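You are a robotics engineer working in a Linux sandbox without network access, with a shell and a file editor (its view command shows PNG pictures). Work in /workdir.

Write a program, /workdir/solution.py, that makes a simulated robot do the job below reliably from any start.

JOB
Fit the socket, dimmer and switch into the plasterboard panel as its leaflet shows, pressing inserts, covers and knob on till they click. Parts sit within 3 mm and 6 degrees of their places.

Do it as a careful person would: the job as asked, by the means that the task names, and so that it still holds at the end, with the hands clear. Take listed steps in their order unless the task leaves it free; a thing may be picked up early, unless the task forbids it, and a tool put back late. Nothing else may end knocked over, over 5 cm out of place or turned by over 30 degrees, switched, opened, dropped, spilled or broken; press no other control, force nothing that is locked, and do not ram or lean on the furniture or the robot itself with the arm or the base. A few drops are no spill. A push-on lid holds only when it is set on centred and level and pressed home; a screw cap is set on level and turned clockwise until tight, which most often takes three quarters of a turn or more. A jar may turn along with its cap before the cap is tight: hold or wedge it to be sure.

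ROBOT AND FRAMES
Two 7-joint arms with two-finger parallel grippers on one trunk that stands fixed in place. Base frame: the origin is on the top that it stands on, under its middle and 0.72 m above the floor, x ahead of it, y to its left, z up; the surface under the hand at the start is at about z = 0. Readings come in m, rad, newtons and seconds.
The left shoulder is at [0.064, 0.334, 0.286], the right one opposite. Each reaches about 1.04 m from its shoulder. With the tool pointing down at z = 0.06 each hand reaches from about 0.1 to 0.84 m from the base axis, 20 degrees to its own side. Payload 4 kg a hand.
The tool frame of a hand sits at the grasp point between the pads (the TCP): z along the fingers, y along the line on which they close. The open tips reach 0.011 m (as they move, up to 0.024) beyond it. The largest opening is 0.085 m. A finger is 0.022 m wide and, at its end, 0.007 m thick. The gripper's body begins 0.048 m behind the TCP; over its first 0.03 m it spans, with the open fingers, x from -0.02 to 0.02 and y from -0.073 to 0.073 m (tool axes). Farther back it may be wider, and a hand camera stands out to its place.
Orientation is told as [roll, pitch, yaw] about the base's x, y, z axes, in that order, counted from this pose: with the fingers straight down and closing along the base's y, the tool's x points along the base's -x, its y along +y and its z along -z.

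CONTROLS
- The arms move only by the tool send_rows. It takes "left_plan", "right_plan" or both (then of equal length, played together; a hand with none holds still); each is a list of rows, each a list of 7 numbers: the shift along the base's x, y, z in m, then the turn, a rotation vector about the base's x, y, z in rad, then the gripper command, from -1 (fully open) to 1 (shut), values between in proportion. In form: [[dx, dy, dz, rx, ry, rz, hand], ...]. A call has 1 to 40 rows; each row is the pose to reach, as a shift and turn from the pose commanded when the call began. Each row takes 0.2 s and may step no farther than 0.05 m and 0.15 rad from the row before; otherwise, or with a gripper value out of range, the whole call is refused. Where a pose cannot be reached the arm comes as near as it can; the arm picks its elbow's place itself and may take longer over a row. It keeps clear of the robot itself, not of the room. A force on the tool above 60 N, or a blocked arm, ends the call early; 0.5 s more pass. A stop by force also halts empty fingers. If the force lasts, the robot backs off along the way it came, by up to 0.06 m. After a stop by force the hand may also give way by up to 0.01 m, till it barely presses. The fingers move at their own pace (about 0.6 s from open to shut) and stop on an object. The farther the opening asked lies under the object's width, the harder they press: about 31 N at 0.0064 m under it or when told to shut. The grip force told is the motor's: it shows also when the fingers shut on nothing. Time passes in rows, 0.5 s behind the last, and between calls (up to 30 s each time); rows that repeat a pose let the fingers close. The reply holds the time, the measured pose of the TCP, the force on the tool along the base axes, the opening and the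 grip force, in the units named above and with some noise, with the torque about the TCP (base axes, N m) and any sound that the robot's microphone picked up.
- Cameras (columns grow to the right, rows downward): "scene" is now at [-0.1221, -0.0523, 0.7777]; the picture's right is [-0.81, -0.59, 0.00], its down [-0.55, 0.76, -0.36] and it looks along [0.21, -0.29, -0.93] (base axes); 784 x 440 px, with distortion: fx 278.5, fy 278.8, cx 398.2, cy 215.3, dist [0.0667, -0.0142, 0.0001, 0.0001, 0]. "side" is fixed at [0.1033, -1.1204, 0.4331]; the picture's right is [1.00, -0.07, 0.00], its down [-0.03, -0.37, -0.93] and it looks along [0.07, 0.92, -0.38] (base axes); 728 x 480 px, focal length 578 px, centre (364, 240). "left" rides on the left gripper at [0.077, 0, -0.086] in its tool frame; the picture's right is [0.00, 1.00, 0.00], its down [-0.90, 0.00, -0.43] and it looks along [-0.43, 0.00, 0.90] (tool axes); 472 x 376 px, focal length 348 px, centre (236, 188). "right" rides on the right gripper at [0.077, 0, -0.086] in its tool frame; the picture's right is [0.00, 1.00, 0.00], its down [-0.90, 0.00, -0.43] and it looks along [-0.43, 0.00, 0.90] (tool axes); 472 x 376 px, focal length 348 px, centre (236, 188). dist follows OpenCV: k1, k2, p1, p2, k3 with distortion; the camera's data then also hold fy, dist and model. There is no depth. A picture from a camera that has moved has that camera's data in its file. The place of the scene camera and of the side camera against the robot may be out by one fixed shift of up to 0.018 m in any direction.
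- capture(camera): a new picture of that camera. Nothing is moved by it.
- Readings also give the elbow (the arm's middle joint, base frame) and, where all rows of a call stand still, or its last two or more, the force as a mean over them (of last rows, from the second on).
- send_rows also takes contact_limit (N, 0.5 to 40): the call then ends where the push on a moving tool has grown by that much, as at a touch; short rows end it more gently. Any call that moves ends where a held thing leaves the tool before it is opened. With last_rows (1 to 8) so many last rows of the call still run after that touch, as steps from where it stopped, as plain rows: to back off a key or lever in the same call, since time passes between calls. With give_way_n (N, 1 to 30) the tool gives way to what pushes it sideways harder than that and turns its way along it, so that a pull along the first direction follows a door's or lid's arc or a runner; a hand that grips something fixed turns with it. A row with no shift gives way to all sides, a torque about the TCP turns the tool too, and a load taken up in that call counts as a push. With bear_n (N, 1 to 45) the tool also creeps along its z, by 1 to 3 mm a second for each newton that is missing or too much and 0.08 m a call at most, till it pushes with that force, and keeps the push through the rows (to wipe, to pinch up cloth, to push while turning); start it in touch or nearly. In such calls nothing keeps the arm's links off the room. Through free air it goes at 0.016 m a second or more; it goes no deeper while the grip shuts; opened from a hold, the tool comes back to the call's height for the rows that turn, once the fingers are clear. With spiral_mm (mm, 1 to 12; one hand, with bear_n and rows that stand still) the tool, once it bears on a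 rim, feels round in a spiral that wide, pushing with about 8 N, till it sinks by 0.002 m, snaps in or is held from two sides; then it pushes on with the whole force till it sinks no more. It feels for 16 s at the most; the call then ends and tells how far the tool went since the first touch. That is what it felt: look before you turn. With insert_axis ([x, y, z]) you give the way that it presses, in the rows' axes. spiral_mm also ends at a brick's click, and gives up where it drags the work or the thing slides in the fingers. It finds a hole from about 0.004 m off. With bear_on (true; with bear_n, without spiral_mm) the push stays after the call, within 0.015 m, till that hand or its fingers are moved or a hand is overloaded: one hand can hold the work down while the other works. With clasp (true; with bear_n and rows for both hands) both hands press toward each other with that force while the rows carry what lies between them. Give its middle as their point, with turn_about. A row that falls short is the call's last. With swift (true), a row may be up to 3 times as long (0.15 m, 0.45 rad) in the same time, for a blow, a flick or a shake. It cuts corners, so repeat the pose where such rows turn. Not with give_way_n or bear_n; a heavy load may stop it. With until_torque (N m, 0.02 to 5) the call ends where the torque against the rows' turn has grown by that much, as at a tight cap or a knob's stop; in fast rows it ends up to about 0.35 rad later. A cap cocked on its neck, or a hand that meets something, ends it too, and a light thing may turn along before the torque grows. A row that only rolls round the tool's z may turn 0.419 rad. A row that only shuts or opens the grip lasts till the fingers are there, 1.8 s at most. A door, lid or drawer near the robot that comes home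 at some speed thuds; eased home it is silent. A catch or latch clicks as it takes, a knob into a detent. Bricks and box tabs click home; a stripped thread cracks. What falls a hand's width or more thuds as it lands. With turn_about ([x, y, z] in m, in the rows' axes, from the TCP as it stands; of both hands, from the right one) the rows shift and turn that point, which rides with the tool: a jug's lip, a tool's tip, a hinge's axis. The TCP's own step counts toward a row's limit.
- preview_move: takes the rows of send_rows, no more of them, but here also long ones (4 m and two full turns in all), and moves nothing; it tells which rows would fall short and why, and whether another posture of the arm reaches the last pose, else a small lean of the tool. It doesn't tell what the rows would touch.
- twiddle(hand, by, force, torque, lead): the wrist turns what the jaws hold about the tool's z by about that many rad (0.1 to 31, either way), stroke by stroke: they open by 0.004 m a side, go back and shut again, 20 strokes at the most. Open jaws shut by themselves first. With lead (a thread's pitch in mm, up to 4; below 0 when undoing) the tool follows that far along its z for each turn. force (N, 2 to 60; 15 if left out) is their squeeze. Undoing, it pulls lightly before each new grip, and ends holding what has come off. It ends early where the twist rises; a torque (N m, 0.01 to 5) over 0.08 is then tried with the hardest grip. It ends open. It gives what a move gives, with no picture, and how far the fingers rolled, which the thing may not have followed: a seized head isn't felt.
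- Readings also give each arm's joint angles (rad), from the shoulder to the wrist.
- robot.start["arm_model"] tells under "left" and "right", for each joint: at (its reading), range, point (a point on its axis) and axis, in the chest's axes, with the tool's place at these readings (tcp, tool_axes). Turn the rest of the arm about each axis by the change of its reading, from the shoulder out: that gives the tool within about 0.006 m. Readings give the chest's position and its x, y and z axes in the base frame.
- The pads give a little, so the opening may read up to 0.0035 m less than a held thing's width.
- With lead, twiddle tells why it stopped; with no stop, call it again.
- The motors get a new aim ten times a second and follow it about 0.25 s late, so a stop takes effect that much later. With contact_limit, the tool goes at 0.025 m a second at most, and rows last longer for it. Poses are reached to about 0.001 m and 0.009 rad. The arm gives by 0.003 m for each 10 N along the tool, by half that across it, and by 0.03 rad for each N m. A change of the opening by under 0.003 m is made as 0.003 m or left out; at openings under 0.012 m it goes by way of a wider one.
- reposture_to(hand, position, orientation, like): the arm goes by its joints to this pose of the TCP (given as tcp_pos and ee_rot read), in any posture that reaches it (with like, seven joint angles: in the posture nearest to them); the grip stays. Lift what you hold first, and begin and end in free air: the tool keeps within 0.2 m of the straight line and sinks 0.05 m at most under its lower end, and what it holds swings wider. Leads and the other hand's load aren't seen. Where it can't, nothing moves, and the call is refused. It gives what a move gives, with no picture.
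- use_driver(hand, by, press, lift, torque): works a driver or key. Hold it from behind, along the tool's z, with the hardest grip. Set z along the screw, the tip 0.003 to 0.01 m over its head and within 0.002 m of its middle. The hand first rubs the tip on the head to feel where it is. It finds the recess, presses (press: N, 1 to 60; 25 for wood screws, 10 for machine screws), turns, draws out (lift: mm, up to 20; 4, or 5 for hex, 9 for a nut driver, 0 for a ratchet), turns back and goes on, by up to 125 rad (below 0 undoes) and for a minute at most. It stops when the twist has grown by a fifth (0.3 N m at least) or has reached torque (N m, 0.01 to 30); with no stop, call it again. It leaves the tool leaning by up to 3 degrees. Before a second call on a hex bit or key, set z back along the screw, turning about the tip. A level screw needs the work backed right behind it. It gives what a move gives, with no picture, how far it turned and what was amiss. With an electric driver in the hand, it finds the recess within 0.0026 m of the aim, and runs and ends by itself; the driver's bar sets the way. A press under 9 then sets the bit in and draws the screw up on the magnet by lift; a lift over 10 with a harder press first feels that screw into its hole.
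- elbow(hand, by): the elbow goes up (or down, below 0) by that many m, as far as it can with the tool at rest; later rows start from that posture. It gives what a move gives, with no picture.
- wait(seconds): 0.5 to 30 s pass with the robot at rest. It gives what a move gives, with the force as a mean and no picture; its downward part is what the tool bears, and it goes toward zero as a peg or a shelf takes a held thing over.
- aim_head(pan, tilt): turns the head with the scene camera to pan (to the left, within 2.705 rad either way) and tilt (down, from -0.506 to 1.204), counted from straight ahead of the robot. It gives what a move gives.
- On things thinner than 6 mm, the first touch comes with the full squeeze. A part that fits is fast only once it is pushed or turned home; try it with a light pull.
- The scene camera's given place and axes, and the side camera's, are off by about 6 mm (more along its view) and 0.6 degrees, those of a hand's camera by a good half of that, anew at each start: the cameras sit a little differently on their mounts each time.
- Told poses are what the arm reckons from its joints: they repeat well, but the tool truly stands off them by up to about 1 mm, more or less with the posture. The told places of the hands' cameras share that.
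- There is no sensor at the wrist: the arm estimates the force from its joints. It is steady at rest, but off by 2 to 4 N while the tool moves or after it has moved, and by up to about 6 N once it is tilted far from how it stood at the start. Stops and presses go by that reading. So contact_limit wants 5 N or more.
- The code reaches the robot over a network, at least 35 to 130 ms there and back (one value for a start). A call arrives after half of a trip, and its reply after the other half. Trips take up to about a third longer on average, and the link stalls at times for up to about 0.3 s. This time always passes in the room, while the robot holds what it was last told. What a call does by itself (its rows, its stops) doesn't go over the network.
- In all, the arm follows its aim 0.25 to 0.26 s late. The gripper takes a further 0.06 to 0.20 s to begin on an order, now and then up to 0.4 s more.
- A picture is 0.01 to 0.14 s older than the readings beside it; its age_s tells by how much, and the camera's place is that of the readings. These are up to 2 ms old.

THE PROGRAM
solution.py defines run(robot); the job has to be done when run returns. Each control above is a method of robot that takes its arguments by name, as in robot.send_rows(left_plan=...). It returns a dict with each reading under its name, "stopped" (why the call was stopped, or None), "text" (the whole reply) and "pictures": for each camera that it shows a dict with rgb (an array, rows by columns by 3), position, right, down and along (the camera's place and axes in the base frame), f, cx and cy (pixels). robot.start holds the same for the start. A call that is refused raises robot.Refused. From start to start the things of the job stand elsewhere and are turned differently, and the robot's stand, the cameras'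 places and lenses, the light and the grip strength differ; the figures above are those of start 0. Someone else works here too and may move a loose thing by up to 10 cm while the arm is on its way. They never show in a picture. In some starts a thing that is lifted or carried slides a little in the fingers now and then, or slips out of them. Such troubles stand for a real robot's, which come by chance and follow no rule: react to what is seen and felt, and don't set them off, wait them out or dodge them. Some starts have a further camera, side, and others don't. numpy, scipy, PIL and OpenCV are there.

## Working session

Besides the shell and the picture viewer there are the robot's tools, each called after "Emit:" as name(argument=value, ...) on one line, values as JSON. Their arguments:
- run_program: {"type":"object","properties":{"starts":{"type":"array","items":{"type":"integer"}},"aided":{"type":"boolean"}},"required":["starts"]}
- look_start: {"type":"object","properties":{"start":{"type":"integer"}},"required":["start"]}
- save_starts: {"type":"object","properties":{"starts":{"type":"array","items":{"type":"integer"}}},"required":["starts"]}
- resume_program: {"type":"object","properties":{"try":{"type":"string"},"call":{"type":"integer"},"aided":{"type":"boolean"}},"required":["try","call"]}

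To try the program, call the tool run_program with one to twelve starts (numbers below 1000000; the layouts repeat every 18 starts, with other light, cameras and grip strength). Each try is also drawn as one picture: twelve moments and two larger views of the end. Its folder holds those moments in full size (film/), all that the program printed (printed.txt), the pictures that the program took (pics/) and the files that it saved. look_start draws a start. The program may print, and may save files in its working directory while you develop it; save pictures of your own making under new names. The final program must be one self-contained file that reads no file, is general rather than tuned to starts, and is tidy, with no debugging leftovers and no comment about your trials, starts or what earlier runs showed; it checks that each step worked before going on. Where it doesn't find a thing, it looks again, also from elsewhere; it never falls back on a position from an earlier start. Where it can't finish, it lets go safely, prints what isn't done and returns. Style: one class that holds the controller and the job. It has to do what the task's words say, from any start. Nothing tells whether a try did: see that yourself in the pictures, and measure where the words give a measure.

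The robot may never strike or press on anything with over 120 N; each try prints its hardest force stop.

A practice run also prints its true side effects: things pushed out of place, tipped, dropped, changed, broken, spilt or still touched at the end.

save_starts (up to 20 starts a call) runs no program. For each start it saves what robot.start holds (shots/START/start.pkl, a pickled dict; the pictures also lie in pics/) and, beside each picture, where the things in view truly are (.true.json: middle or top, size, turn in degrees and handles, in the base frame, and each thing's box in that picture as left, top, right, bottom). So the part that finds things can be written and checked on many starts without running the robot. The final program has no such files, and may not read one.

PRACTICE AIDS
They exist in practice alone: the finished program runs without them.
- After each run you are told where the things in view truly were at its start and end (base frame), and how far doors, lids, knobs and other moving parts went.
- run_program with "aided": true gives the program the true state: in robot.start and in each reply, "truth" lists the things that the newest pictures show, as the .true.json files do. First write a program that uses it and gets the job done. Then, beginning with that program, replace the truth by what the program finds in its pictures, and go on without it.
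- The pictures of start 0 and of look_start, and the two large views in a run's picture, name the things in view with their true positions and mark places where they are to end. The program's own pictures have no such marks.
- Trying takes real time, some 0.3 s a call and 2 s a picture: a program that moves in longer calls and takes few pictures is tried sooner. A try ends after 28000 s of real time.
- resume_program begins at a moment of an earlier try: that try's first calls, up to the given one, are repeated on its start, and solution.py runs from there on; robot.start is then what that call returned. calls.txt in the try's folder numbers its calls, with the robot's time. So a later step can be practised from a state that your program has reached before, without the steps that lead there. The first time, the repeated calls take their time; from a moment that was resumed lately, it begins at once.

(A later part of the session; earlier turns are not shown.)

```bash
cd /workdir && grep -E "calibrated|plan|tip=" runs/019_start0/log.txt | head -24 | cut -c1-150;  awk '/== start \(.socket cover/{p=1} p' runs/019_start0/log.txt | cut -c1-170 | grep -v -E "^loose|travel" 
```

```text
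calibrated right 10 [ 259.4 -280.4    0. ] -90.0 [ 1.6  2.1 -7.9] [5. 2. 7.]
  plan wall box [180.  -77.5  -0.1] 78.0 cost 0.13 turn 158 lean -0.07 final
  plan wall box [180.  -77.2  -0.1] 72.0 cost -0.16 turn 158 lean -0.07 final
   #55 t=120 {'contact_limit': 7} z=74.3 tip=56.7 F [-2.9, 1.6, -0.1] w 0.0672 the force on the tool changed by as much 
  plan wall box [312.4 -76.9  -0.1] 45.0 cost 0.29 turn -158 lean -0.14 final
  plan wall box [312.4 -76.7  -0.1] 18.0 cost -0.01 turn -135 lean -0.14 final
   #77 t=151 {'contact_limit': 7} z=74.6 tip=56.3 F [-1.9, 0.6, 1.4] w 0.0672 the force on the tool changed by as much 
  plan wall box [ 495.6 -101.7   -0. ] 15.0 cost 0.69 turn -45 lean -0.28 final
  plan wall box [ 496.2 -101.9   -0.4] 18.0 cost 0.40 turn -45 lean -0.28 final
   #104 t=193 {'contact_limit': 7} z=76.1 tip=56.8 F [-2.0, -0.5, 0.1] w 0.0672 the force on the tool changed by as much 
  plan socket insert [ 441.8 -521.6   -0. ] 98.3 cost 0.55 turn 90 lean -0.07 final
  plan socket insert [ 441.7 -521.4   -0.1] 98.4 cost 0.26 turn 90 lean -0.07 final
   #131 t=231 {'contact_limit': 7} z=84.7 tip=62.1 F [-2.5, 1.5, 1.4] w 0.044 the force on the tool changed by as much 
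   #132 t=233 {'contact_limit': 22} z=81.8 tip=59.2 F [-2.6, 1.0, 1.1] w 0.044 the force on the tool changed by as much snap
  plan dimmer insert [ 192.6 -488.7    0. ] 4.5 cost 0.92 turn 180 lean -0.21 final
  plan dimmer insert [ 192.9 -488.6   -0.2] 4.4 cost 0.62 turn 180 lean -0.21 final
   #159 t=270 {'contact_limit': 7} z=84.6 tip=60.8 F [-2.3, 0.4, 0.9] w 0.044 the force on the tool changed by as much 
   #160 t=272 {'contact_limit': 22} z=83.4 tip=59.6 F [-4.6, 0.8, -0.9] w 0.044 the force on the tool changed by as much snap
  plan switch insert [ 335.5 -509.    -0. ] 75.6 cost 0.98 turn 90 lean -0.14 final
  plan switch insert [ 335.6 -508.9   -0.2] 75.5 cost 0.68 turn 90 lean -0.14 final
   #186 t=307 {'contact_limit': 7} z=84.6 tip=61.4 F [-2.5, 1.2, 1.5] w 0.044 the force on the tool changed by as much 
   #187 t=309 {'contact_limit': 22} z=83.4 tip=60.2 F [-1.1, 1.6, -3.7] w 0.044 the force on the tool changed by as much snap
  plan frame [ 419.  -277.9   -0.1] 89.9 cost 0.59 turn 180 lean -0.35 final
  plan frame [ 419.6 -278.3   -0.4] 90.0 cost 0.28 turn 180 lean -0.35 final
== start ('socket cover', 0)
  plan socket cover [271.4  78.2   0. ] 11.1 cost 2.54 turn 90 lean -0.21 ('RELAY', '[ 414.9 -435.9    0. ] 11.1')
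  plan socket cover [272.   78.6  -0. ] 11.1 cost 2.24 turn 90 lean -0.21 ('RELAY', '[ 414.9 -435.9    0. ] 11.1')
  measure True [-0.  -0.1 -0.1] [1. 0. 0.] sup 0.95
  measure True [ 0.2  0.  -0.2] [ 0.  0. -2.] sup 0.93
   #230 t=379 {'contact_limit': 7} z=27.8 tip=5.9 F [-2.4, 0.7, 0.7] w 0.0547 the force on the tool changed by as much 
  plan socket cover [ 414.9 -435.9    0. ] 11.1 cost 0.67 turn 180 lean 0.00 final
  plan socket cover [ 414.7 -436.1   -0.2] 11.1 cost 0.37 turn 180 lean 0.00 final
  measure True [-0.1  0.1 -0.2] [ 0. -0.  2.] sup 0.90
  measure True [-0.1  0.1 -0.2] [ 0. -1. -2.] sup 0.88
  held [ 0.1 -0.2 -0.6] [ -1. -18.  -3.] sup 0.90 top 0.14
  drift 1 [-0.2 -0.5 -0.1] [0. 0. 2.] sup 0.80 n 79
   #253 t=411 {'contact_limit': 7} z=96.6 tip=76.4 F [-2.0, -0.6, 0.0] w 0.0547 the force on the tool changed by as much 
   #254 t=414 {'bear_n': 10, 'spiral_mm': 4, 'insert_axis': [0, 0, -1]} z=88.3 tip=68.2 F [-2.1, 0.6, 1.5] w 0.0547 it sank and bears again, or is held from 
   #255 t=415 {'contact_limit': 7} z=88.3 tip=68.2 F [-2.2, 0.7, 1.5] w 0.0547 the force on the tool changed by as much 
  lower_in True [0.6 0.1 2.8] [ -1. -11.   1.]
   #263 t=427 {'contact_limit': 7} z=86.4 tip=68.1 F [-2.1, 0.9, 0.5] w 0.0621 the force on the tool changed by as much 
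   #266 t=432 {'contact_limit': 22} z=89.4 tip=69.4 F [-1.6, 0.7, -1.8] w 0.0547 the force on the tool changed by as much snap
  pressed True sank 1.6
  drift 8 [ 0.2 -0.3  0.1] [-0. -0. -3.] sup 0.90 n 371
  inspect [-0.7  0.1 -1.5] [-2. 19. -1.] sup 0.90 n 94
== ('socket cover', 0) True t=437 #270
== start ('dimmer cover', 1)
  plan dimmer cover [ 108.1 -565.6    0. ] 86.1 cost 0.51 turn 90 lean -0.14 final
  plan dimmer cover [ 108.1 -565.3   -0. ] 85.8 cost 0.23 turn 90 lean -0.14 final
  measure True [-0.1 -0.2 -0.4] [-0. -1.  6.] sup 0.94
  measure True [-0.3  0.2 -0.2] [-0. -1. -1.] sup 0.98
  held [0.1 0.1 0.1] [-0.  4.  4.] sup 0.90 top 0.14
  drift 1 [-0.3 -0.3 -0.1] [-0. -0. -1.] sup 0.80 n 156
   #289 t=465 {'contact_limit': 7} z=89.6 tip=68.3 F [-1.4, -0.3, 0.9] w 0.0547 the force on the tool changed by as much 
  lower_in True [0.2 0.4 3.5] [0. 4. 1.]
   #297 t=477 {'contact_limit': 7} z=87.9 tip=68.4 F [-2.0, -0.3, 1.3] w 0.0624 the force on the tool changed by as much 
   #300 t=482 {'contact_limit': 22} z=90.6 tip=69.3 F [-2.4, 0.3, 0.2] w 0.0547 the force on the tool changed by as much snap
  pressed True sank 1.3
  drift 9 [-0.2 -0.1  0.1] [-1.  0. -1.] sup 0.87 n 506
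  inspect [-0.9  0.1 -1.6] [1. 3. 1.] sup 0.82 n 69
== ('dimmer cover', 1) True t=486 #304
== start ('switch rocker', 2)
  plan switch rocker [381.2  21.7   0. ] 74.5 cost 1.04 turn 90 lean -0.14 final
  plan switch rocker [381.6  22.1  -0.1] 74.3 cost 0.75 turn 90 lean -0.14 final
  measure True [-0.4  0.  -0.2] [0. 0. 2.] sup 0.95
  measure True [-0.  -0.1 -0.2] [0. 0. 1.] sup 0.93
  held [-0.6  0.   0.3] [ 0. -4. -3.] sup 0.95 top 0.14
  drift 1 [-0.4 -0.3 -0.1] [-0.  0. -3.] sup 0.86 n 77
   #324 t=515 {'contact_limit': 7} z=89.5 tip=68.2 F [-0.4, -0.3, 1.1] w 0.0547 the force on the tool changed by as much 
  lower_in True [0.2 0.2 3.6] [ 0. -8.  6.]
   #332 t=527 {'contact_limit': 7} z=87.8 tip=68.2 F [-1.6, -0.1, 0.9] w 0.0624 the force on the tool changed by as much 
   #335 t=531 {'contact_limit': 22} z=90.7 tip=69.4 F [-1.3, 1.4, -0.7] w 0.0553 the force on the tool changed by as much snap
  pressed True sank 1.4
  drift 10 [-0.2  0.   0. ] [-0.  1.  1.] sup 0.92 n 363
  inspect [-1.1  0.1 -1.1] [ 6. 11.  7.] sup 0.85 n 90
== ('switch rocker', 2) True t=536 #339
== start ('knob', 1)
  plan knob [ 320.6 -637.3   -0. ] 0.0 cost 2.81 turn -90 lean -0.48 ('RELAY', '[259.4 -60.4   0. ] 0.0')
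  measure False [0. 0. 0.] [0. 0. 0.] sup 0.68
  plan knob [ 320.2 -637.3   -0. ] -0.0 cost 0.22 turn 180 lean -0.14 final
  plan knob [ 320.4 -637.4   -0.1] -0.0 cost -0.08 turn 180 lean -0.14 final
  measure False [0. 0. 0.] [0. 0. 0.] sup 0.00
  RECOVER #354 pic 68  w 0.0529 [ 323.5 -637.    43.5] 179.7 sup 0.00 RuntimeError: it was not between the fingers
  plan knob [ 391.5 -678.5    0. ] 0.0 cost 0.56 turn -90 lean -0.28 final
  plan knob [ 391.7 -679.3    0.1] -0.0 cost 0.21 turn -90 lean -0.21 final
  measure True [-0.1  0.5  0.1] [ 0. -0.  0.] sup 0.75
  measure False [0. 0. 0.] [0. 0. 0.] sup 0.68
  RECOVER #368 pic 72  w 0.0529 [ 391.6 -673.8   30.1] -90.2 sup 0.68 RuntimeError: it was not between the fingers
  plan knob [ 391.7 -679.    -0. ] -0.0 cost 0.59 turn -113 lean -0.35 final
  plan knob [ 392.5 -679.2    0.1] 0.0 cost 0.29 turn -113 lean -0.35 final
  measure True [-0.5  0.3  0.1] [-0. -0.  0.] sup 0.76
  measure True [ 0.2 -0.   0.1] [-0. -0.  0.] sup 0.75
  held [-0.7 -0.7 -0.2] [-6.  3.  0.] sup 0.97 top 0.15
  drift 11 [0.1 0.1 0.1] [0. 1. 2.] sup 0.91 n 370
   #391 t=622 {'contact_limit': 7} z=105.2 tip=79.6 F [-2.8, -0.8, 1.0] w 0.0348 the force on the tool changed by as much 
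  lower_in True [ 0.  -0.   0.6] [-5. -6. -2.]
   #392 t=624 {'contact_limit': 22} z=103.4 tip=77.8 F [-1.7, -1.5, -0.9] w 0.0348 the force on the tool changed by as much snap
  pressed True sank 1.8
  drift 11 [ 0.2 -0.4 -0. ] [-0.  0.  1.] sup 0.86 n 531
  inspect [0.4 0.2 0.3] [-3. -1.  1.] sup 0.88 n 63
== ('knob', 1) True t=629 #396
```

View /workdir/runs/019_start0/film.png

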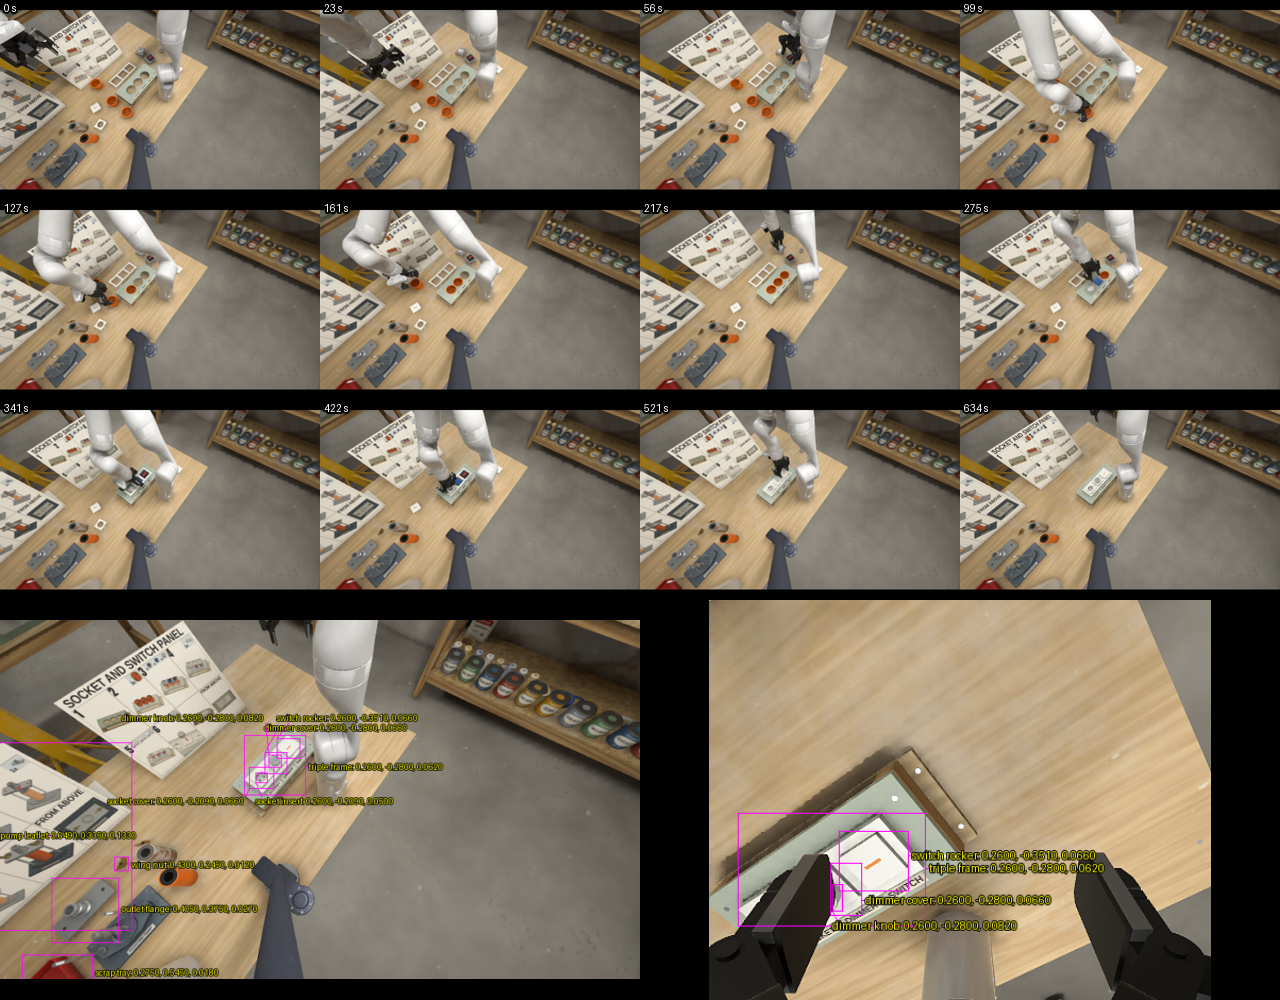

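```bash
cd /workdir && wc -l src/*.py dev/tail.py && cat src/a_head.py && cat src/b_shapes.py
```

```text
  192 src/a_head.py
  133 src/b_shapes.py
  224 src/c_vision.py
  554 src/d_job.py
   55 dev/tail.py
 1158 total
"""Fits a socket, a dimmer and a switch into a plasterboard panel.

The order is the leaflet's: wall boxes, inserts, frame, covers, knob.  Things are
found by their colours and then measured by fitting their edges in the pictures.
Lengths are in metres, and poses are 4 x 4 matrices in the base frame.
"""
import itertools
from types import SimpleNamespace

import cv2
import numpy as np
from scipy.optimize import least_squares
from scipy.spatial.transform import Rotation

HANDS = ("left", "right")
WOOD, PALE, DARK, GREEN, ORANGE, BLUE, OTHER, BARE = 1, 2, 4, 8, 16, 32, 64, 128
GREY = PALE | DARK
ANY = 127

BOARD_TOP = 0.056
PITCH = 0.071
FULL_OPENING = 0.085
WRIST, FOREARM, UPPER_ARM = 0.3096, 0.314, 0.421
DOWN = np.diag([-1.0, 1.0, -1.0, 1.0])
LEANS = (0.0, *(side * lean for lean in (0.07, 0.14, 0.21, 0.28, 0.35, 0.48, 0.6) for side in (-1, 1)))

CELL = 0.004
MAP_CORNER = np.array([-0.4, -1.1])
MAP_SIZE = (350, 550)
MAP_LEVELS = (0.0, 0.015, 0.03, 0.05, 0.075, 0.1, 0.13, 0.16, 0.2, 0.24)
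TALLEST = 0.28


# Geometry

def wrap(angle, period=2 * np.pi):
    return (angle + period / 2) % period - period / 2


def shifted(x=0.0, y=0.0, z=0.0, yaw=0.0):
    cos, sin = np.cos(yaw), np.sin(yaw)
    return np.array([[cos, -sin, 0, x], [sin, cos, 0, y], [0, 0, 1, z], [0, 0, 0, 1]])


def nudge(step):
    """The pose made of a shift (first three numbers) and a rotation vector."""
    pose = shifted(*step[:3])
    pose[:3, :3] = Rotation.from_rotvec(step[3:]).as_matrix()
    return pose


def offset(start, end):
    """The shift and the turn, along and about the base's axes, from one pose to another."""
    turn = Rotation.from_matrix(end[:3, :3] @ start[:3, :3].T).as_rotvec()
    return np.r_[end[:3, 3] - start[:3, 3], turn]


def moved(pose, step):
    result = nudge(step) @ pose
    result[:3, 3] = pose[:3, 3] + step[:3]
    return result


def within(start, end, distance, angle):
    step = offset(start, end)
    return np.linalg.norm(step[:3]) < distance and np.linalg.norm(step[3:]) < angle


def raised(pose, height):
    return shifted(z=height) @ pose


def tool_pose(point, yaw, lean):
    """The tool pointing down, but for a lean about the line on which the fingers close."""
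    return shifted(*point, yaw) @ nudge([0, 0, 0, 0, lean, 0]) @ DOWN


def carried(pose, points):
    return points @ pose[:3, :3].T + pose[:3, 3]


def heading(pose):
    return np.arctan2(-pose[0, 1], pose[1, 1])


def circle(diameter, x=0.0, y=0.0, corners=24):
    angles = np.arange(corners) * 2 * np.pi / corners
    return np.c_[np.cos(angles), np.sin(angles)] * diameter / 2 + (x, y)


def rectangle(length, width=None, x=0.0, y=0.0):
    half = np.array([length, width or length]) / 2
    return np.array([[-1, -1], [1, -1], [1, 1], [-1, 1]]) * half + (x, y)


def rim(outline, z, spacing=0.003):
    """Points along an outline at a height, each followed by its tangent."""
    rows = []
    for start, end in zip(outline, np.roll(outline, -1, axis=0)):
        length = np.linalg.norm(end - start)
        count = max(1, round(length / spacing))
        for share in (np.arange(count) + 0.5) / count:
            rows.append([*(start + share * (end - start)), z, *((end - start) / length), 0])
    return np.array(rows)


def dots(outline, z, spacing=0.012):
    return rim(outline, z, spacing)[:, :3]


def ring(diameter, z, count=8, x=0.0):
    return np.c_[circle(diameter, x, corners=count), np.full(count, z)]


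def corners(solid):
    outline, bottom, top = solid
    return np.array([[*corner, z] for corner in outline for z in (bottom, top)])


def hidden(points, eye, pose, solid):
    """Which of the points a convex prism hides from the eye."""
    outline, bottom, top = solid
    sides = np.roll(outline, -1, axis=0) - outline
    normals = np.c_[sides[:, 1], -sides[:, 0]] / np.linalg.norm(sides, axis=1, keepdims=True)
    limits = np.r_[(normals * outline).sum(axis=1), top, -bottom] - 0.0004
    normals = np.r_[np.c_[normals, np.zeros(len(normals))], [[0, 0, 1], [0, 0, -1]]]
    back = np.linalg.inv(pose)
    start = carried(back, points) @ normals.T - limits
    rate = carried(back, eye) @ normals.T - limits - start
    crossing = -start / np.where(np.abs(rate) < 1e-9, 1e-9, rate)
    enters = np.where(rate < 0, crossing, 0).max(axis=1)
    return enters < np.where(rate < 0, 1, crossing).min(axis=1)


def fingertip(opening):
    """How far the fingertips reach beyond the TCP."""
    return np.sqrt(0.0571 ** 2 - (opening / 2 - 0.0049) ** 2) - 0.0325


def finger_solids(opening):
    """The pads and knuckles, in the tool frame."""
    tip = fingertip(opening)
    pieces = ((0.022, 0.008, 0.0, 0.019), (0.022, 0.014, 0.019, 0.038),
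              (0.038, 0.033, 0.038, 0.07))
    return [(rectangle(wide, thick, y=side * (opening + thick) / 2), tip - far, tip - near)
            for wide, thick, near, far in pieces for side in (-1, 1)]


def hand_points(opening):
    """Points on the outside of the fingers, the gripper and its camera, in the tool frame."""
    solids = [*finger_solids(opening), (rectangle(0.04, max(opening + 0.062, 0.125)), -0.1, -0.048),
              (rectangle(0.1, 0.09, x=-0.01), -0.16, -0.075), (rectangle(0.04, x=0.08), -0.12, -0.078),
              (rectangle(0.09, x=0.045), -0.17, -0.13)]
    return np.vstack([dots(outline, z, 0.008) for outline, *ends in solids for z in ends])


def wrist_radii(rise):
    """The nearest to the shoulder and the farthest that the wrist goes at ease, at that rise."""
    folded = max(0.258 ** 2 - rise ** 2, 0) ** 0.5
    upright = max(FOREARM ** 2 - (UPPER_ARM - rise) ** 2, 0) ** 0.5 + 0.015
    return max(folded, upright), max(0.71 ** 2 - rise ** 2, 0) ** 0.5


def grasp_pose(form, height, turn, lean, shift=0.0):
    """The tool's pose in a thing's frame, with the fingertips' lowest corner at that height."""
    tips = (shift, 0, height + 0.011 * abs(np.sin(lean)))
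    return tool_pose(tips, turn, lean) @ shifted(z=-fingertip(form.width))


def cells(points):
    return np.rint((points[..., :2] - MAP_CORNER) / CELL).astype(int).clip(0, np.array(MAP_SIZE) - 1)


def disc(radius):
    return cv2.getStructuringElement(cv2.MORPH_ELLIPSE, (2 * round(radius / CELL) + 1,) * 2)


def relief(parts):
    """The map of the heights of these parts."""
    prisms = [carried(part.pose, corners(solid)) for part in parts for solid in part.form.solids]
    heights = np.zeros(MAP_SIZE, np.float32)
    for prism in sorted(prisms, key=lambda prism: prism[:, 2].max()):
        outline = cv2.convexHull(np.int32(cells(prism)[:, ::-1]))
        cv2.fillConvexPoly(heights, outline, float(prism[:, 2].max()))
    return heights


def clearance(heights, points):
    """How far the lowest of the points stays above a map of heights."""
    return (points[:, 2] - heights[tuple(cells(points).T)]).min()


# The things of the job.  Each has its origin in the middle of its underside and its x along
# the panel.
#   solids   convex prisms (outline, bottom, top)
#   edges    what a fit follows
#   spots    (points, colours, least share of them); the first hold however it is turned
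#   period   the turn after which it looks the same, 0 if any turn will do
#   marks    edges that tell its turn where its outline does not
#   width, turns, shifts, grip   the jaws' gap, where they may sit, and the fingertips' height
#   fits     the turns at which it fits its place
#   regrip   a fingertip height that lets it go all the way home in the jaws
#   home     its height on the panel; entry and mouth are the heights above that at which it
#            may first touch and at which it has to be in line
#   floor    the height of what lies under the fingertips there

def shape(solids, edges, spots, period, **handling):
    height = max(top for _, _, top in solids)
    return SimpleNamespace(**{
        "solids": solids, "edges": np.vstack(edges), "spots": spots, "period": period,
        "height": height, "hover": height - handling.get("grip", 0) + 0.05,
        "marks": None, "shifts": (0.0,),
        "fits": np.arange(0, 6.2, period or np.pi / 8), "regrip": None, "guide": None, "clicks": True,
        **handling})


def thing(form, pose, **more):
    return SimpleNamespace(form=form, pose=pose, **more)


def insert(boss, top, details, spots, period, extra=(), **handling):
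    plate = rectangle(0.070)
    return shape(
        [(circle(0.054), 0, 0.028), (plate, 0.028, 0.0289), (boss, 0.0289, top), *extra],
        [rim(plate, 0.0289), rim(boss, top), rim(boss, 0.0293, 0.006), *details],
        [*spots, (dots(rectangle(0.063), 0.029), GREY, 0.7),
         (dots(rectangle(0.077), 0.029), ANY - GREY, 0.5),
         (dots(rectangle(0.09), 0.015), WOOD, 0.3)],
        period, width=0.044, grip=0.0305, home=0.0297, entry=0.028, mouth=0.028,
        floor=BOARD_TOP, **handling)


def cover(detail, spots, period, **handling):
    face = rectangle(0.0549)
    return shape(
        [(face, 0, 0.014)], [rim(face, 0.014), rim(face, 0, 0.009), detail],
        [(ring(0.046, 0.014), PALE, 0.8), *spots, (dots(rectangle(0.049), 0.014), PALE, 0.8),
         (dots(rectangle(0.061), 0.014), ANY - PALE, 0.5),
         (dots(rectangle(0.075), 0.007), WOOD, 0.3)],
        period, width=0.055, turns=SQUARE, grip=0.006, regrip=0.0103, home=0.059, mouth=0.009,
        floor=0.068, guide="frame", **handling)


SQUARE = np.arange(4) * np.pi / 2
ROUND = np.arange(16) * np.pi / 8
GANGS = (-PITCH, 0.0, PITCH)
BOARD = rectangle(0.300, 0.140)
LABEL_Y = -0.0562
PIN_HOLES = np.vstack([rim(circle(0.005, x, corners=12), 0.03) for x in (-0.0095, 0.0095)])
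KNOCK_OUTS = np.vstack([rim(circle(0.016, *middle, corners=16), 0.004)
                        for middle in rectangle(0.029)])
SWITCH_STRIPE = rim(rectangle(0.0304, 0.0122), 0.0405, 0.002)
ROCKER_STRIPE = rim(rectangle(0.021, 0.0038), 0.0143, 0.0015)

PANEL = shape(
    [(BOARD, 0, BOARD_TOP), (rectangle(0.34, 0.14), 0, 0.012)],
    [rim(BOARD, BOARD_TOP, 0.005), *(rim(circle(0.068, x), BOARD_TOP) for x in GANGS),
     *(rim(rectangle(0.060, 0.0153, x, LABEL_Y), BOARD_TOP, 0.004) for x in GANGS)],
    [(ring(0.12, BOARD_TOP, 16), GREEN, 0.25),
     (np.vstack([ring(0.056, BOARD_TOP, x=x) for x in GANGS]), ANY - GREEN, 0.7),
     (dots(rectangle(0.284, 0.084, y=0.001), BOARD_TOP, 0.03), GREEN, 0.7),
     (dots(rectangle(0.28, 0.01, y=-LABEL_Y), BOARD_TOP, 0.04), GREEN, 0.7),
     (dots(rectangle(0.19, 0.008, y=LABEL_Y), BOARD_TOP, 0.02), ANY - GREEN, 0.4),
     (dots(rectangle(0.32, 0.16), BOARD_TOP, 0.04), ANY - GREEN, 0.7)], 2 * np.pi)

SHAPES = {
    "wall box": shape(
        [(circle(0.0675), 0, 0.046), (circle(0.0705), 0.046, 0.047)],
        [rim(circle(0.0707, corners=48), 0.047), rim(circle(0.0619, corners=48), 0.047),
         rim(circle(0.068), 0.003, 0.009)],
        [(ring(0.05, 0.047, 12), ORANGE, 0.45), (ring(0.03, 0.047), ORANGE | OTHER, 0.7),
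         (ring(0.065, 0.047, 16), ORANGE | OTHER, 0.7), (ring(0.061, 0.003, 16), ORANGE | OTHER, 0.7),
         (ring(0.082, 0.047, 16), ANY - ORANGE - OTHER, 0.35), (ring(0.1, 0.024, 16), WOOD, 0.3)],
        0, marks=(KNOCK_OUTS, np.arange(30) * np.pi / 60), width=0.067, turns=ROUND, grip=0.035,
        fits=SQUARE, home=0.0103, entry=0.046, mouth=0.046, floor=BOARD_TOP, clicks=False),
    "socket insert": insert(
        circle(0.0443, corners=32), 0.0401, [rim(circle(0.0382, corners=32), 0.0401)],
        [(np.vstack([ring(0.041, 0.04), ring(0.008, 0.04)]), GREY, 0.75)],
        np.pi, marks=(PIN_HOLES, SQUARE[:2]), turns=ROUND),
    "dimmer insert": insert(
        rectangle(0.0441), 0.0383, [], [(ring(0.032, 0.038), BLUE, 0.7)],
        np.pi / 2, [(circle(0.006, corners=8), 0.038, 0.055)], turns=SQUARE),
    "switch insert": insert(
        rectangle(0.0441), 0.0384, [SWITCH_STRIPE],
        [(ring(0.005, 0.04, 4), ORANGE, 0.7), (dots(rectangle(0.024, 0.005), 0.04), ORANGE, 0.7),
         (dots(rectangle(0.036, 0.026), 0.04), GREY, 0.7)],
        np.pi, marks=(SWITCH_STRIPE, SQUARE[:2]), turns=SQUARE),
    "frame": shape(
        [*((rectangle(0.223, 0.0122, y=y), 0, 0.012) for y in (-0.0344, 0.0344)),
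         *((rectangle(0.0122, 0.081, x=x), 0, 0.012) for x in (-0.1054, 0.1054)),
         *((rectangle(0.0144, 0.081, x=x), 0, 0.012) for x in (-PITCH / 2, PITCH / 2))],
        [rim(rectangle(0.223, 0.081), 0.0119, 0.004),
         *(rim(rectangle(0.0566, x=x), 0.0119, 0.004) for x in GANGS)],
        [(ring(0.075, 0.012, 12), PALE, 0.5),
         (np.vstack([ring(0.04, 0.012, x=x) for x in GANGS]), ANY - PALE, 0.6),
         *((dots(rectangle(0.069, x=x), 0.012, 0.015), PALE, 0.72) for x in GANGS),
         (dots(rectangle(0.232, 0.09), 0.012, 0.03), ANY - PALE, 0.6)],
        np.pi, width=0.081, turns=SQUARE[::2], shifts=(0.0, -0.02, 0.02, -0.036, 0.036), grip=0.003,
        home=BOARD_TOP, entry=0.03, mouth=0.0027, floor=BOARD_TOP, clicks=False),
    "socket cover": cover(
        rim(circle(0.0384, corners=32), 0.0139), [(ring(0.026, 0.014), ANY - PALE, 0.7)],
        np.pi / 2, entry=0.012),
    "dimmer cover": cover(
        rim(circle(0.0088, corners=16), 0.014),
        [(ring(0.017, 0.014, 12), PALE, 0.9), (ring(0.003, 0.014, 4), ANY - PALE - ORANGE, 0.5)],
        np.pi / 2, entry=0.026),
    "switch rocker": cover(
        ROCKER_STRIPE,
        [(dots(rectangle(0.02, 0.014), 0.014, 0.02)[::2], PALE, 0.9),
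         (dots(rectangle(0.018, 0.0005), 0.014, 0.005), ORANGE | WOOD | OTHER, 0.6)],
        np.pi, marks=(ROCKER_STRIPE, SQUARE[:2]), entry=0.012),
    "knob": shape(
        [(circle(0.035), 0, 0.015), (circle(0.0333), 0.015, 0.0158)],
        [rim(circle(0.0333, corners=48), 0.0158), rim(circle(0.0351), 0)],
        [(np.vstack([ring(0.012, 0.016), ring(0.028, 0.016)]), GREY, 0.85),
         (ring(0.04, 0.016, 16), ANY - PALE, 0.7), (ring(0.056, 0.008, 16), WOOD, 0.5)],
        0, width=0.035, turns=ROUND, grip=0.005, home=0.0737, entry=0.011,
        mouth=0.011, floor=0.073),
}

STEPS = (("wall box", 0), ("wall box", 1), ("wall box", 2),
         ("socket insert", 0), ("dimmer insert", 1), ("switch insert", 2), ("frame", 1),
         ("socket cover", 0), ("dimmer cover", 1), ("switch rocker", 2), ("knob", 1))
```

```bash
cd /workdir && cat src/c_vision.py
```

```text
# Pictures

def project(view, points, pose=None):
    pose = view.pose if pose is None else pose
    local = (points - pose[:3, 3]) @ pose[:3, :3]
    return local[..., :2] / np.maximum(local[..., 2:], 1e-3) * view.focal + view.centre


def colours_at(view, points):
    """The colour class of each point's pixel: 0 outside the picture or behind the fingers."""
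    pixels = np.rint(project(view, points)).astype(int)
    rows, columns = view.colours.shape
    return view.colours[pixels[..., 1].clip(0, rows - 1), pixels[..., 0].clip(0, columns - 1)]


def chroma(rgb):
    """Log ratios red to green and green to blue, and the log of the brightness."""
    logs = np.log(cv2.GaussianBlur(rgb.astype(np.float32), (0, 0), 0.7) + 4)
    return np.dstack([logs[..., 0] - logs[..., 1], logs[..., 1] - logs[..., 2], logs.mean(axis=2)])


def bench_tint(tints):
    """The bench's own chroma in a picture, by which the camera's colour cast is removed."""
    samples = tints.reshape(-1, 3)[::7]
    tint = np.array([0.16, 0.29, 5.0])
    for radius in (0.12, 0.08, 0.05, 0.05):
        near = np.linalg.norm(samples[:, :2] - tint[:2], axis=1) < radius
        if near.mean() < 0.03:
            break
        tint = np.median(samples[near], axis=0)
    return tint


def classify(tints):
    """Colour classes from chroma that is counted from the bench's.

    Wood is also BARE where it is surely the bench: well lit, smooth and part of a wide patch.
    """
    red, yellow, light = np.moveaxis(tints, 2, 0)
    pallor = -(0.15 * red + 0.25 * yellow) / 0.085
    green = 0.6 * yellow - red
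    classes = np.select(
        [(red > 0.2) & (light > -2.3), pallor > 1.6, (pallor > 0.5) & (green > 0.042),
         (pallor > 0.52) & (light > -0.55), pallor > 0.52, (pallor > -0.9) & (abs(green) < 0.08)],
        [ORANGE, BLUE, GREEN, PALE, DARK, WOOD], OTHER)
    rough = cv2.morphologyEx(cv2.GaussianBlur(light, (0, 0), 1), cv2.MORPH_GRADIENT, np.ones((5, 5)))
    plain = (-0.6 < pallor) & (pallor < 0.25) & (abs(green) < 0.05) & (light > -0.55) & (rough < 0.16)
    plain = cv2.erode(cv2.medianBlur(plain.astype(np.uint8), 5), np.ones((3, 3)))
    _, patches, stats, _ = cv2.connectedComponentsWithStats(plain)
    return (classes + BARE * (plain & (stats[patches, cv2.CC_STAT_AREA] > 1500))).astype(np.uint8)


def view_of(picture):
    """A picture without distortion, with its colour classes and its camera's told pose."""
    focal = np.array([picture["f"], picture.get("fy", picture["f"])])
    centre = np.array([picture["cx"], picture["cy"]]) - 0.5
    rgb = picture["rgb"]
    if "dist" in picture:
        lens = np.array([[focal[0], 0, centre[0]], [0, focal[1], centre[1]], [0, 0, 1]])
        rgb = cv2.undistort(rgb, lens, np.array(picture["dist"], float))
    told = np.eye(4)
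    told[:3] = np.array([picture[key] for key in ("right", "down", "along", "position")]).T
    tints = chroma(rgb)
    colours = np.pad(classify(tints - bench_tint(tints))[2:-2, 2:-2], 2)
    opponents = np.float32([[1 / 3, 0.8, -0.6], [1 / 3, 0, 1.2], [1 / 3, -0.8, -0.6]])
    image = cv2.GaussianBlur(rgb.astype(np.float32), (0, 0), 0.6) @ opponents
    return SimpleNamespace(told=told, pose=told, focal=focal, centre=centre, colours=colours,
                           image=image)


def carve(skyline, view):
    """Lowers a map of heights to where the camera sees past it onto the bare bench."""
    for height in MAP_LEVELS:
        rows, columns = np.nonzero(skyline > height)
        points = np.c_[np.c_[rows, columns] * CELL + MAP_CORNER, np.full(len(rows), height)]
        free = colours_at(view, points) & BARE > 0
        skyline[rows[free], columns[free]] = height


def spot_shares(view, spots, places, yaws):
    """For each place and yaw, the share of the spots in sight that has the right colour."""
    points, wanted, _ = spots
    turned = (points[:, 0] + 1j * points[:, 1]) * np.exp(1j * yaws)[:, None]
    heights = np.broadcast_to(points[:, 2], turned.shape)
    found = colours_at(view, places[:, None] + np.stack([turned.real, turned.imag, heights], -1))
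    in_sight = np.maximum((found > 0).sum(axis=1), 0.7 * len(points))
    return (found & wanted > 0).sum(axis=1) / in_sight


def sightings(view, form, level=0.0, most=5):
    """Rough poses, the best first, at which a thing standing at that level shows its colours."""
    eye = view.pose[:3, 3]
    size = np.ptp(form.edges[:, 1])
    stride = max(2, round(size / 30 * view.focal[0] / eye[2]))
    rows, columns = np.nonzero(view.colours[::stride, ::stride])
    rays = np.c_[(np.c_[columns, rows] * stride - view.centre) / view.focal, np.ones(len(rows))]
    rays = rays @ view.pose[:3, :3].T
    rays = rays[rays[:, 2] < -0.6 * np.linalg.norm(rays, axis=1)]
    places = eye + rays * ((level + form.height - eye[2]) / rays[:, 2:])
    places[:, 2] = level
    yaws, scores = np.zeros(len(places)), np.zeros(len(places))
    for number, spots in enumerate(form.spots):
        if number == 1 and form.period:
            turns = np.arange(0, form.period - 0.01, np.pi / 30)
            yaws = np.tile(turns, len(places))
            places, scores = places.repeat(len(turns), axis=0), scores.repeat(len(turns))
        batches = np.array_split(np.arange(len(places)), len(places) // 20000 + 1)
        shares = np.concatenate([spot_shares(view, spots, places[i], yaws[i]) for i in batches])
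        good = shares >= spots[2]
        places, yaws, scores = places[good], yaws[good], (scores + shares)[good]
    poses = []
    while len(places) and len(poses) < most:
        best = scores.argmax()
        apart = np.linalg.norm(places - places[best], axis=1)
        turn = wrap(yaws - yaws[best], form.period or 1)
        alike = (apart < size / 4) & (abs(turn) < 0.4) & (scores > scores[best] - 0.05)
        poses.append(shifted(*places[alike].mean(axis=0), yaws[best] + turn[alike].mean()))
        places, yaws, scores = (values[apart > size / 2] for values in (places, yaws, scores))
    return poses


def edge_profiles(view, points, tangents, reach):
    """Pixels, normals, and the contrast across the edge at quarter pixels along each normal."""
    pixels = project(view, points)
    along = project(view, points + 1e-4 * tangents) - pixels
    along /= np.linalg.norm(along, axis=1, keepdims=True) + 1e-12
    normals = along[:, ::-1] * (1, -1)
    steps = np.arange(-4 * reach - 3, 4 * reach + 4) / 4
    lines = pixels[:, None] + steps[:, None] * normals[:, None]
    values = sum(cv2.remap(view.image, (lines + side * along[:, None]).astype(np.float32), None,
                           cv2.INTER_CUBIC, borderMode=cv2.BORDER_REPLICATE) for side in (-1, 0, 1))
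    return pixels, normals, np.linalg.norm(values[:, 6:] - values[:, :-6], axis=2) / 3


def fit_edges(view, form, pose, spread, axes=None, screens=()):
    """Moves a pose, within about the spread along and about the axes, onto the picture's edges.

    screens are things that may hide edges.  Returns the pose, the share of the edges in
    sight that were found, and those edges with their pixels; None if too few are in sight.
    """
    axes = pose if axes is None else axes
    local = np.linalg.inv(axes) @ pose
    spread = np.array(spread)
    random = np.random.default_rng(0)
    step = np.zeros(6)

    def pose_at(units):
        return axes @ nudge(units * spread) @ local

    for stage in range(4):
        pose = pose_at(step)
        points = carried(pose, form.edges[:, :3])
        shown = colours_at(view, points) > 0
        for screen in [thing(form, pose), *screens]:
            for solid in screen.form.solids:
                shown &= ~hidden(points, view.pose[:3, 3], screen.pose, solid)
        if shown.sum() < 20:
            return None
        edges, points = form.edges[shown], points[shown]
        pixels = project(view, points)
        motion = np.stack([project(view, carried(pose_at(step + 0.01 * unit), edges[:, :3]))
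                           - pixels for unit in np.eye(6)], axis=2) / 0.01
        reach = 2 if stage else int(min(2.5 * np.linalg.norm(motion, axis=(1, 2)).max(), 60)) + 2
        _, normals, contrast = edge_profiles(view, points, edges[:, 3:] @ pose[:3, :3].T, reach)
        slopes = np.einsum("ni,nij->nj", normals, motion)
        index = np.arange(len(points))
        if stage == 0:
            for width in (1.0, 0.5, 0.25, 0.12, 0.06):
                blur = max(width * reach / 5, 0.5)
                merit = cv2.GaussianBlur(contrast / (contrast + 12), (0, 1), blur)
                tries = np.vstack([step, step + width * random.normal(size=(1200, 6))])
                cells = np.rint(4 * (tries @ slopes.T + reach)).astype(int).clip(0, 8 * reach)
                step = tries[np.argmax(merit[index, cells].mean(1) - 0.004 * (tries ** 2).sum(1))]
            continue
        before, middle, after = contrast[:, :-2], contrast[:, 1:-1], contrast[:, 2:]
        offsets = np.arange(1 - 4 * reach, 4 * reach) / 4
        peaks = np.where((middle > before) & (middle >= after), np.minimum(middle, 30), 0)
        best = (peaks * np.exp(-(offsets / 1.5) ** 2)).argmax(axis=1)
        before, middle, after = (values[index, best] for values in (before, middle, after))
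        misses = offsets[best] + (before - after) / np.minimum(before - 2 * middle + after, -1e-6) / 8
        trust = np.clip((peaks[index, best] - 4) / 12, 0, 1)
        change = np.zeros(6)
        for _ in range(5):
            weights = trust / (1 + ((misses - slopes @ change) / 0.4) ** 2)
            weighted = slopes.T * weights
            change = np.linalg.solve(weighted @ slopes + np.eye(6), weighted @ misses - step)
        step = step + change
    found = (trust > 0.1) & (abs(misses - slopes @ change) < 0.9)
    return SimpleNamespace(pose=pose_at(step), support=found.mean(), points=edges[found, :3],
                           pixels=(pixels + misses[:, None] * normals)[found],
                           normals=normals[found])


def turned_by_marks(view, form, pose):
    """The pose turned so that the thing's marks lie on edges in the picture."""
    if form.marks is None:
        return pose
    marks, turns = form.marks

    def merit(turned):
        contrast = edge_profiles(view, carried(turned, marks[:, :3]),
                                 marks[:, 3:] @ turned[:3, :3].T, 1)[2].max(axis=1)
        return np.mean(contrast / (contrast + 10))

    return max((pose @ shifted(yaw=turn) for turn in turns), key=merit)


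def detections(view, form, level=0.0):
    """Fits of all things of one shape that stand upright at that level."""
    fits = []
    for pose in sightings(view, form, level):
        spread = (0.002, 0.002, 0.0003, 0.002, 0.002, 0.06 if form.period else 1e-4)
        fit = fit_edges(view, form, pose, spread)
        if fit is None or fit.support < 0.72:
            continue
        fit.pose = turned_by_marks(view, form, fit.pose)
        place, yaw = fit.pose[None, :3, 3], np.array([heading(fit.pose)])
        shares = [spot_shares(view, spots, place, yaw)[0] for spots in form.spots]
        if all(share >= spots[2] for share, spots in zip(shares, form.spots)):
            fit.merit = fit.support + np.mean(shares)
            fits.append(fit)
    return fits
```

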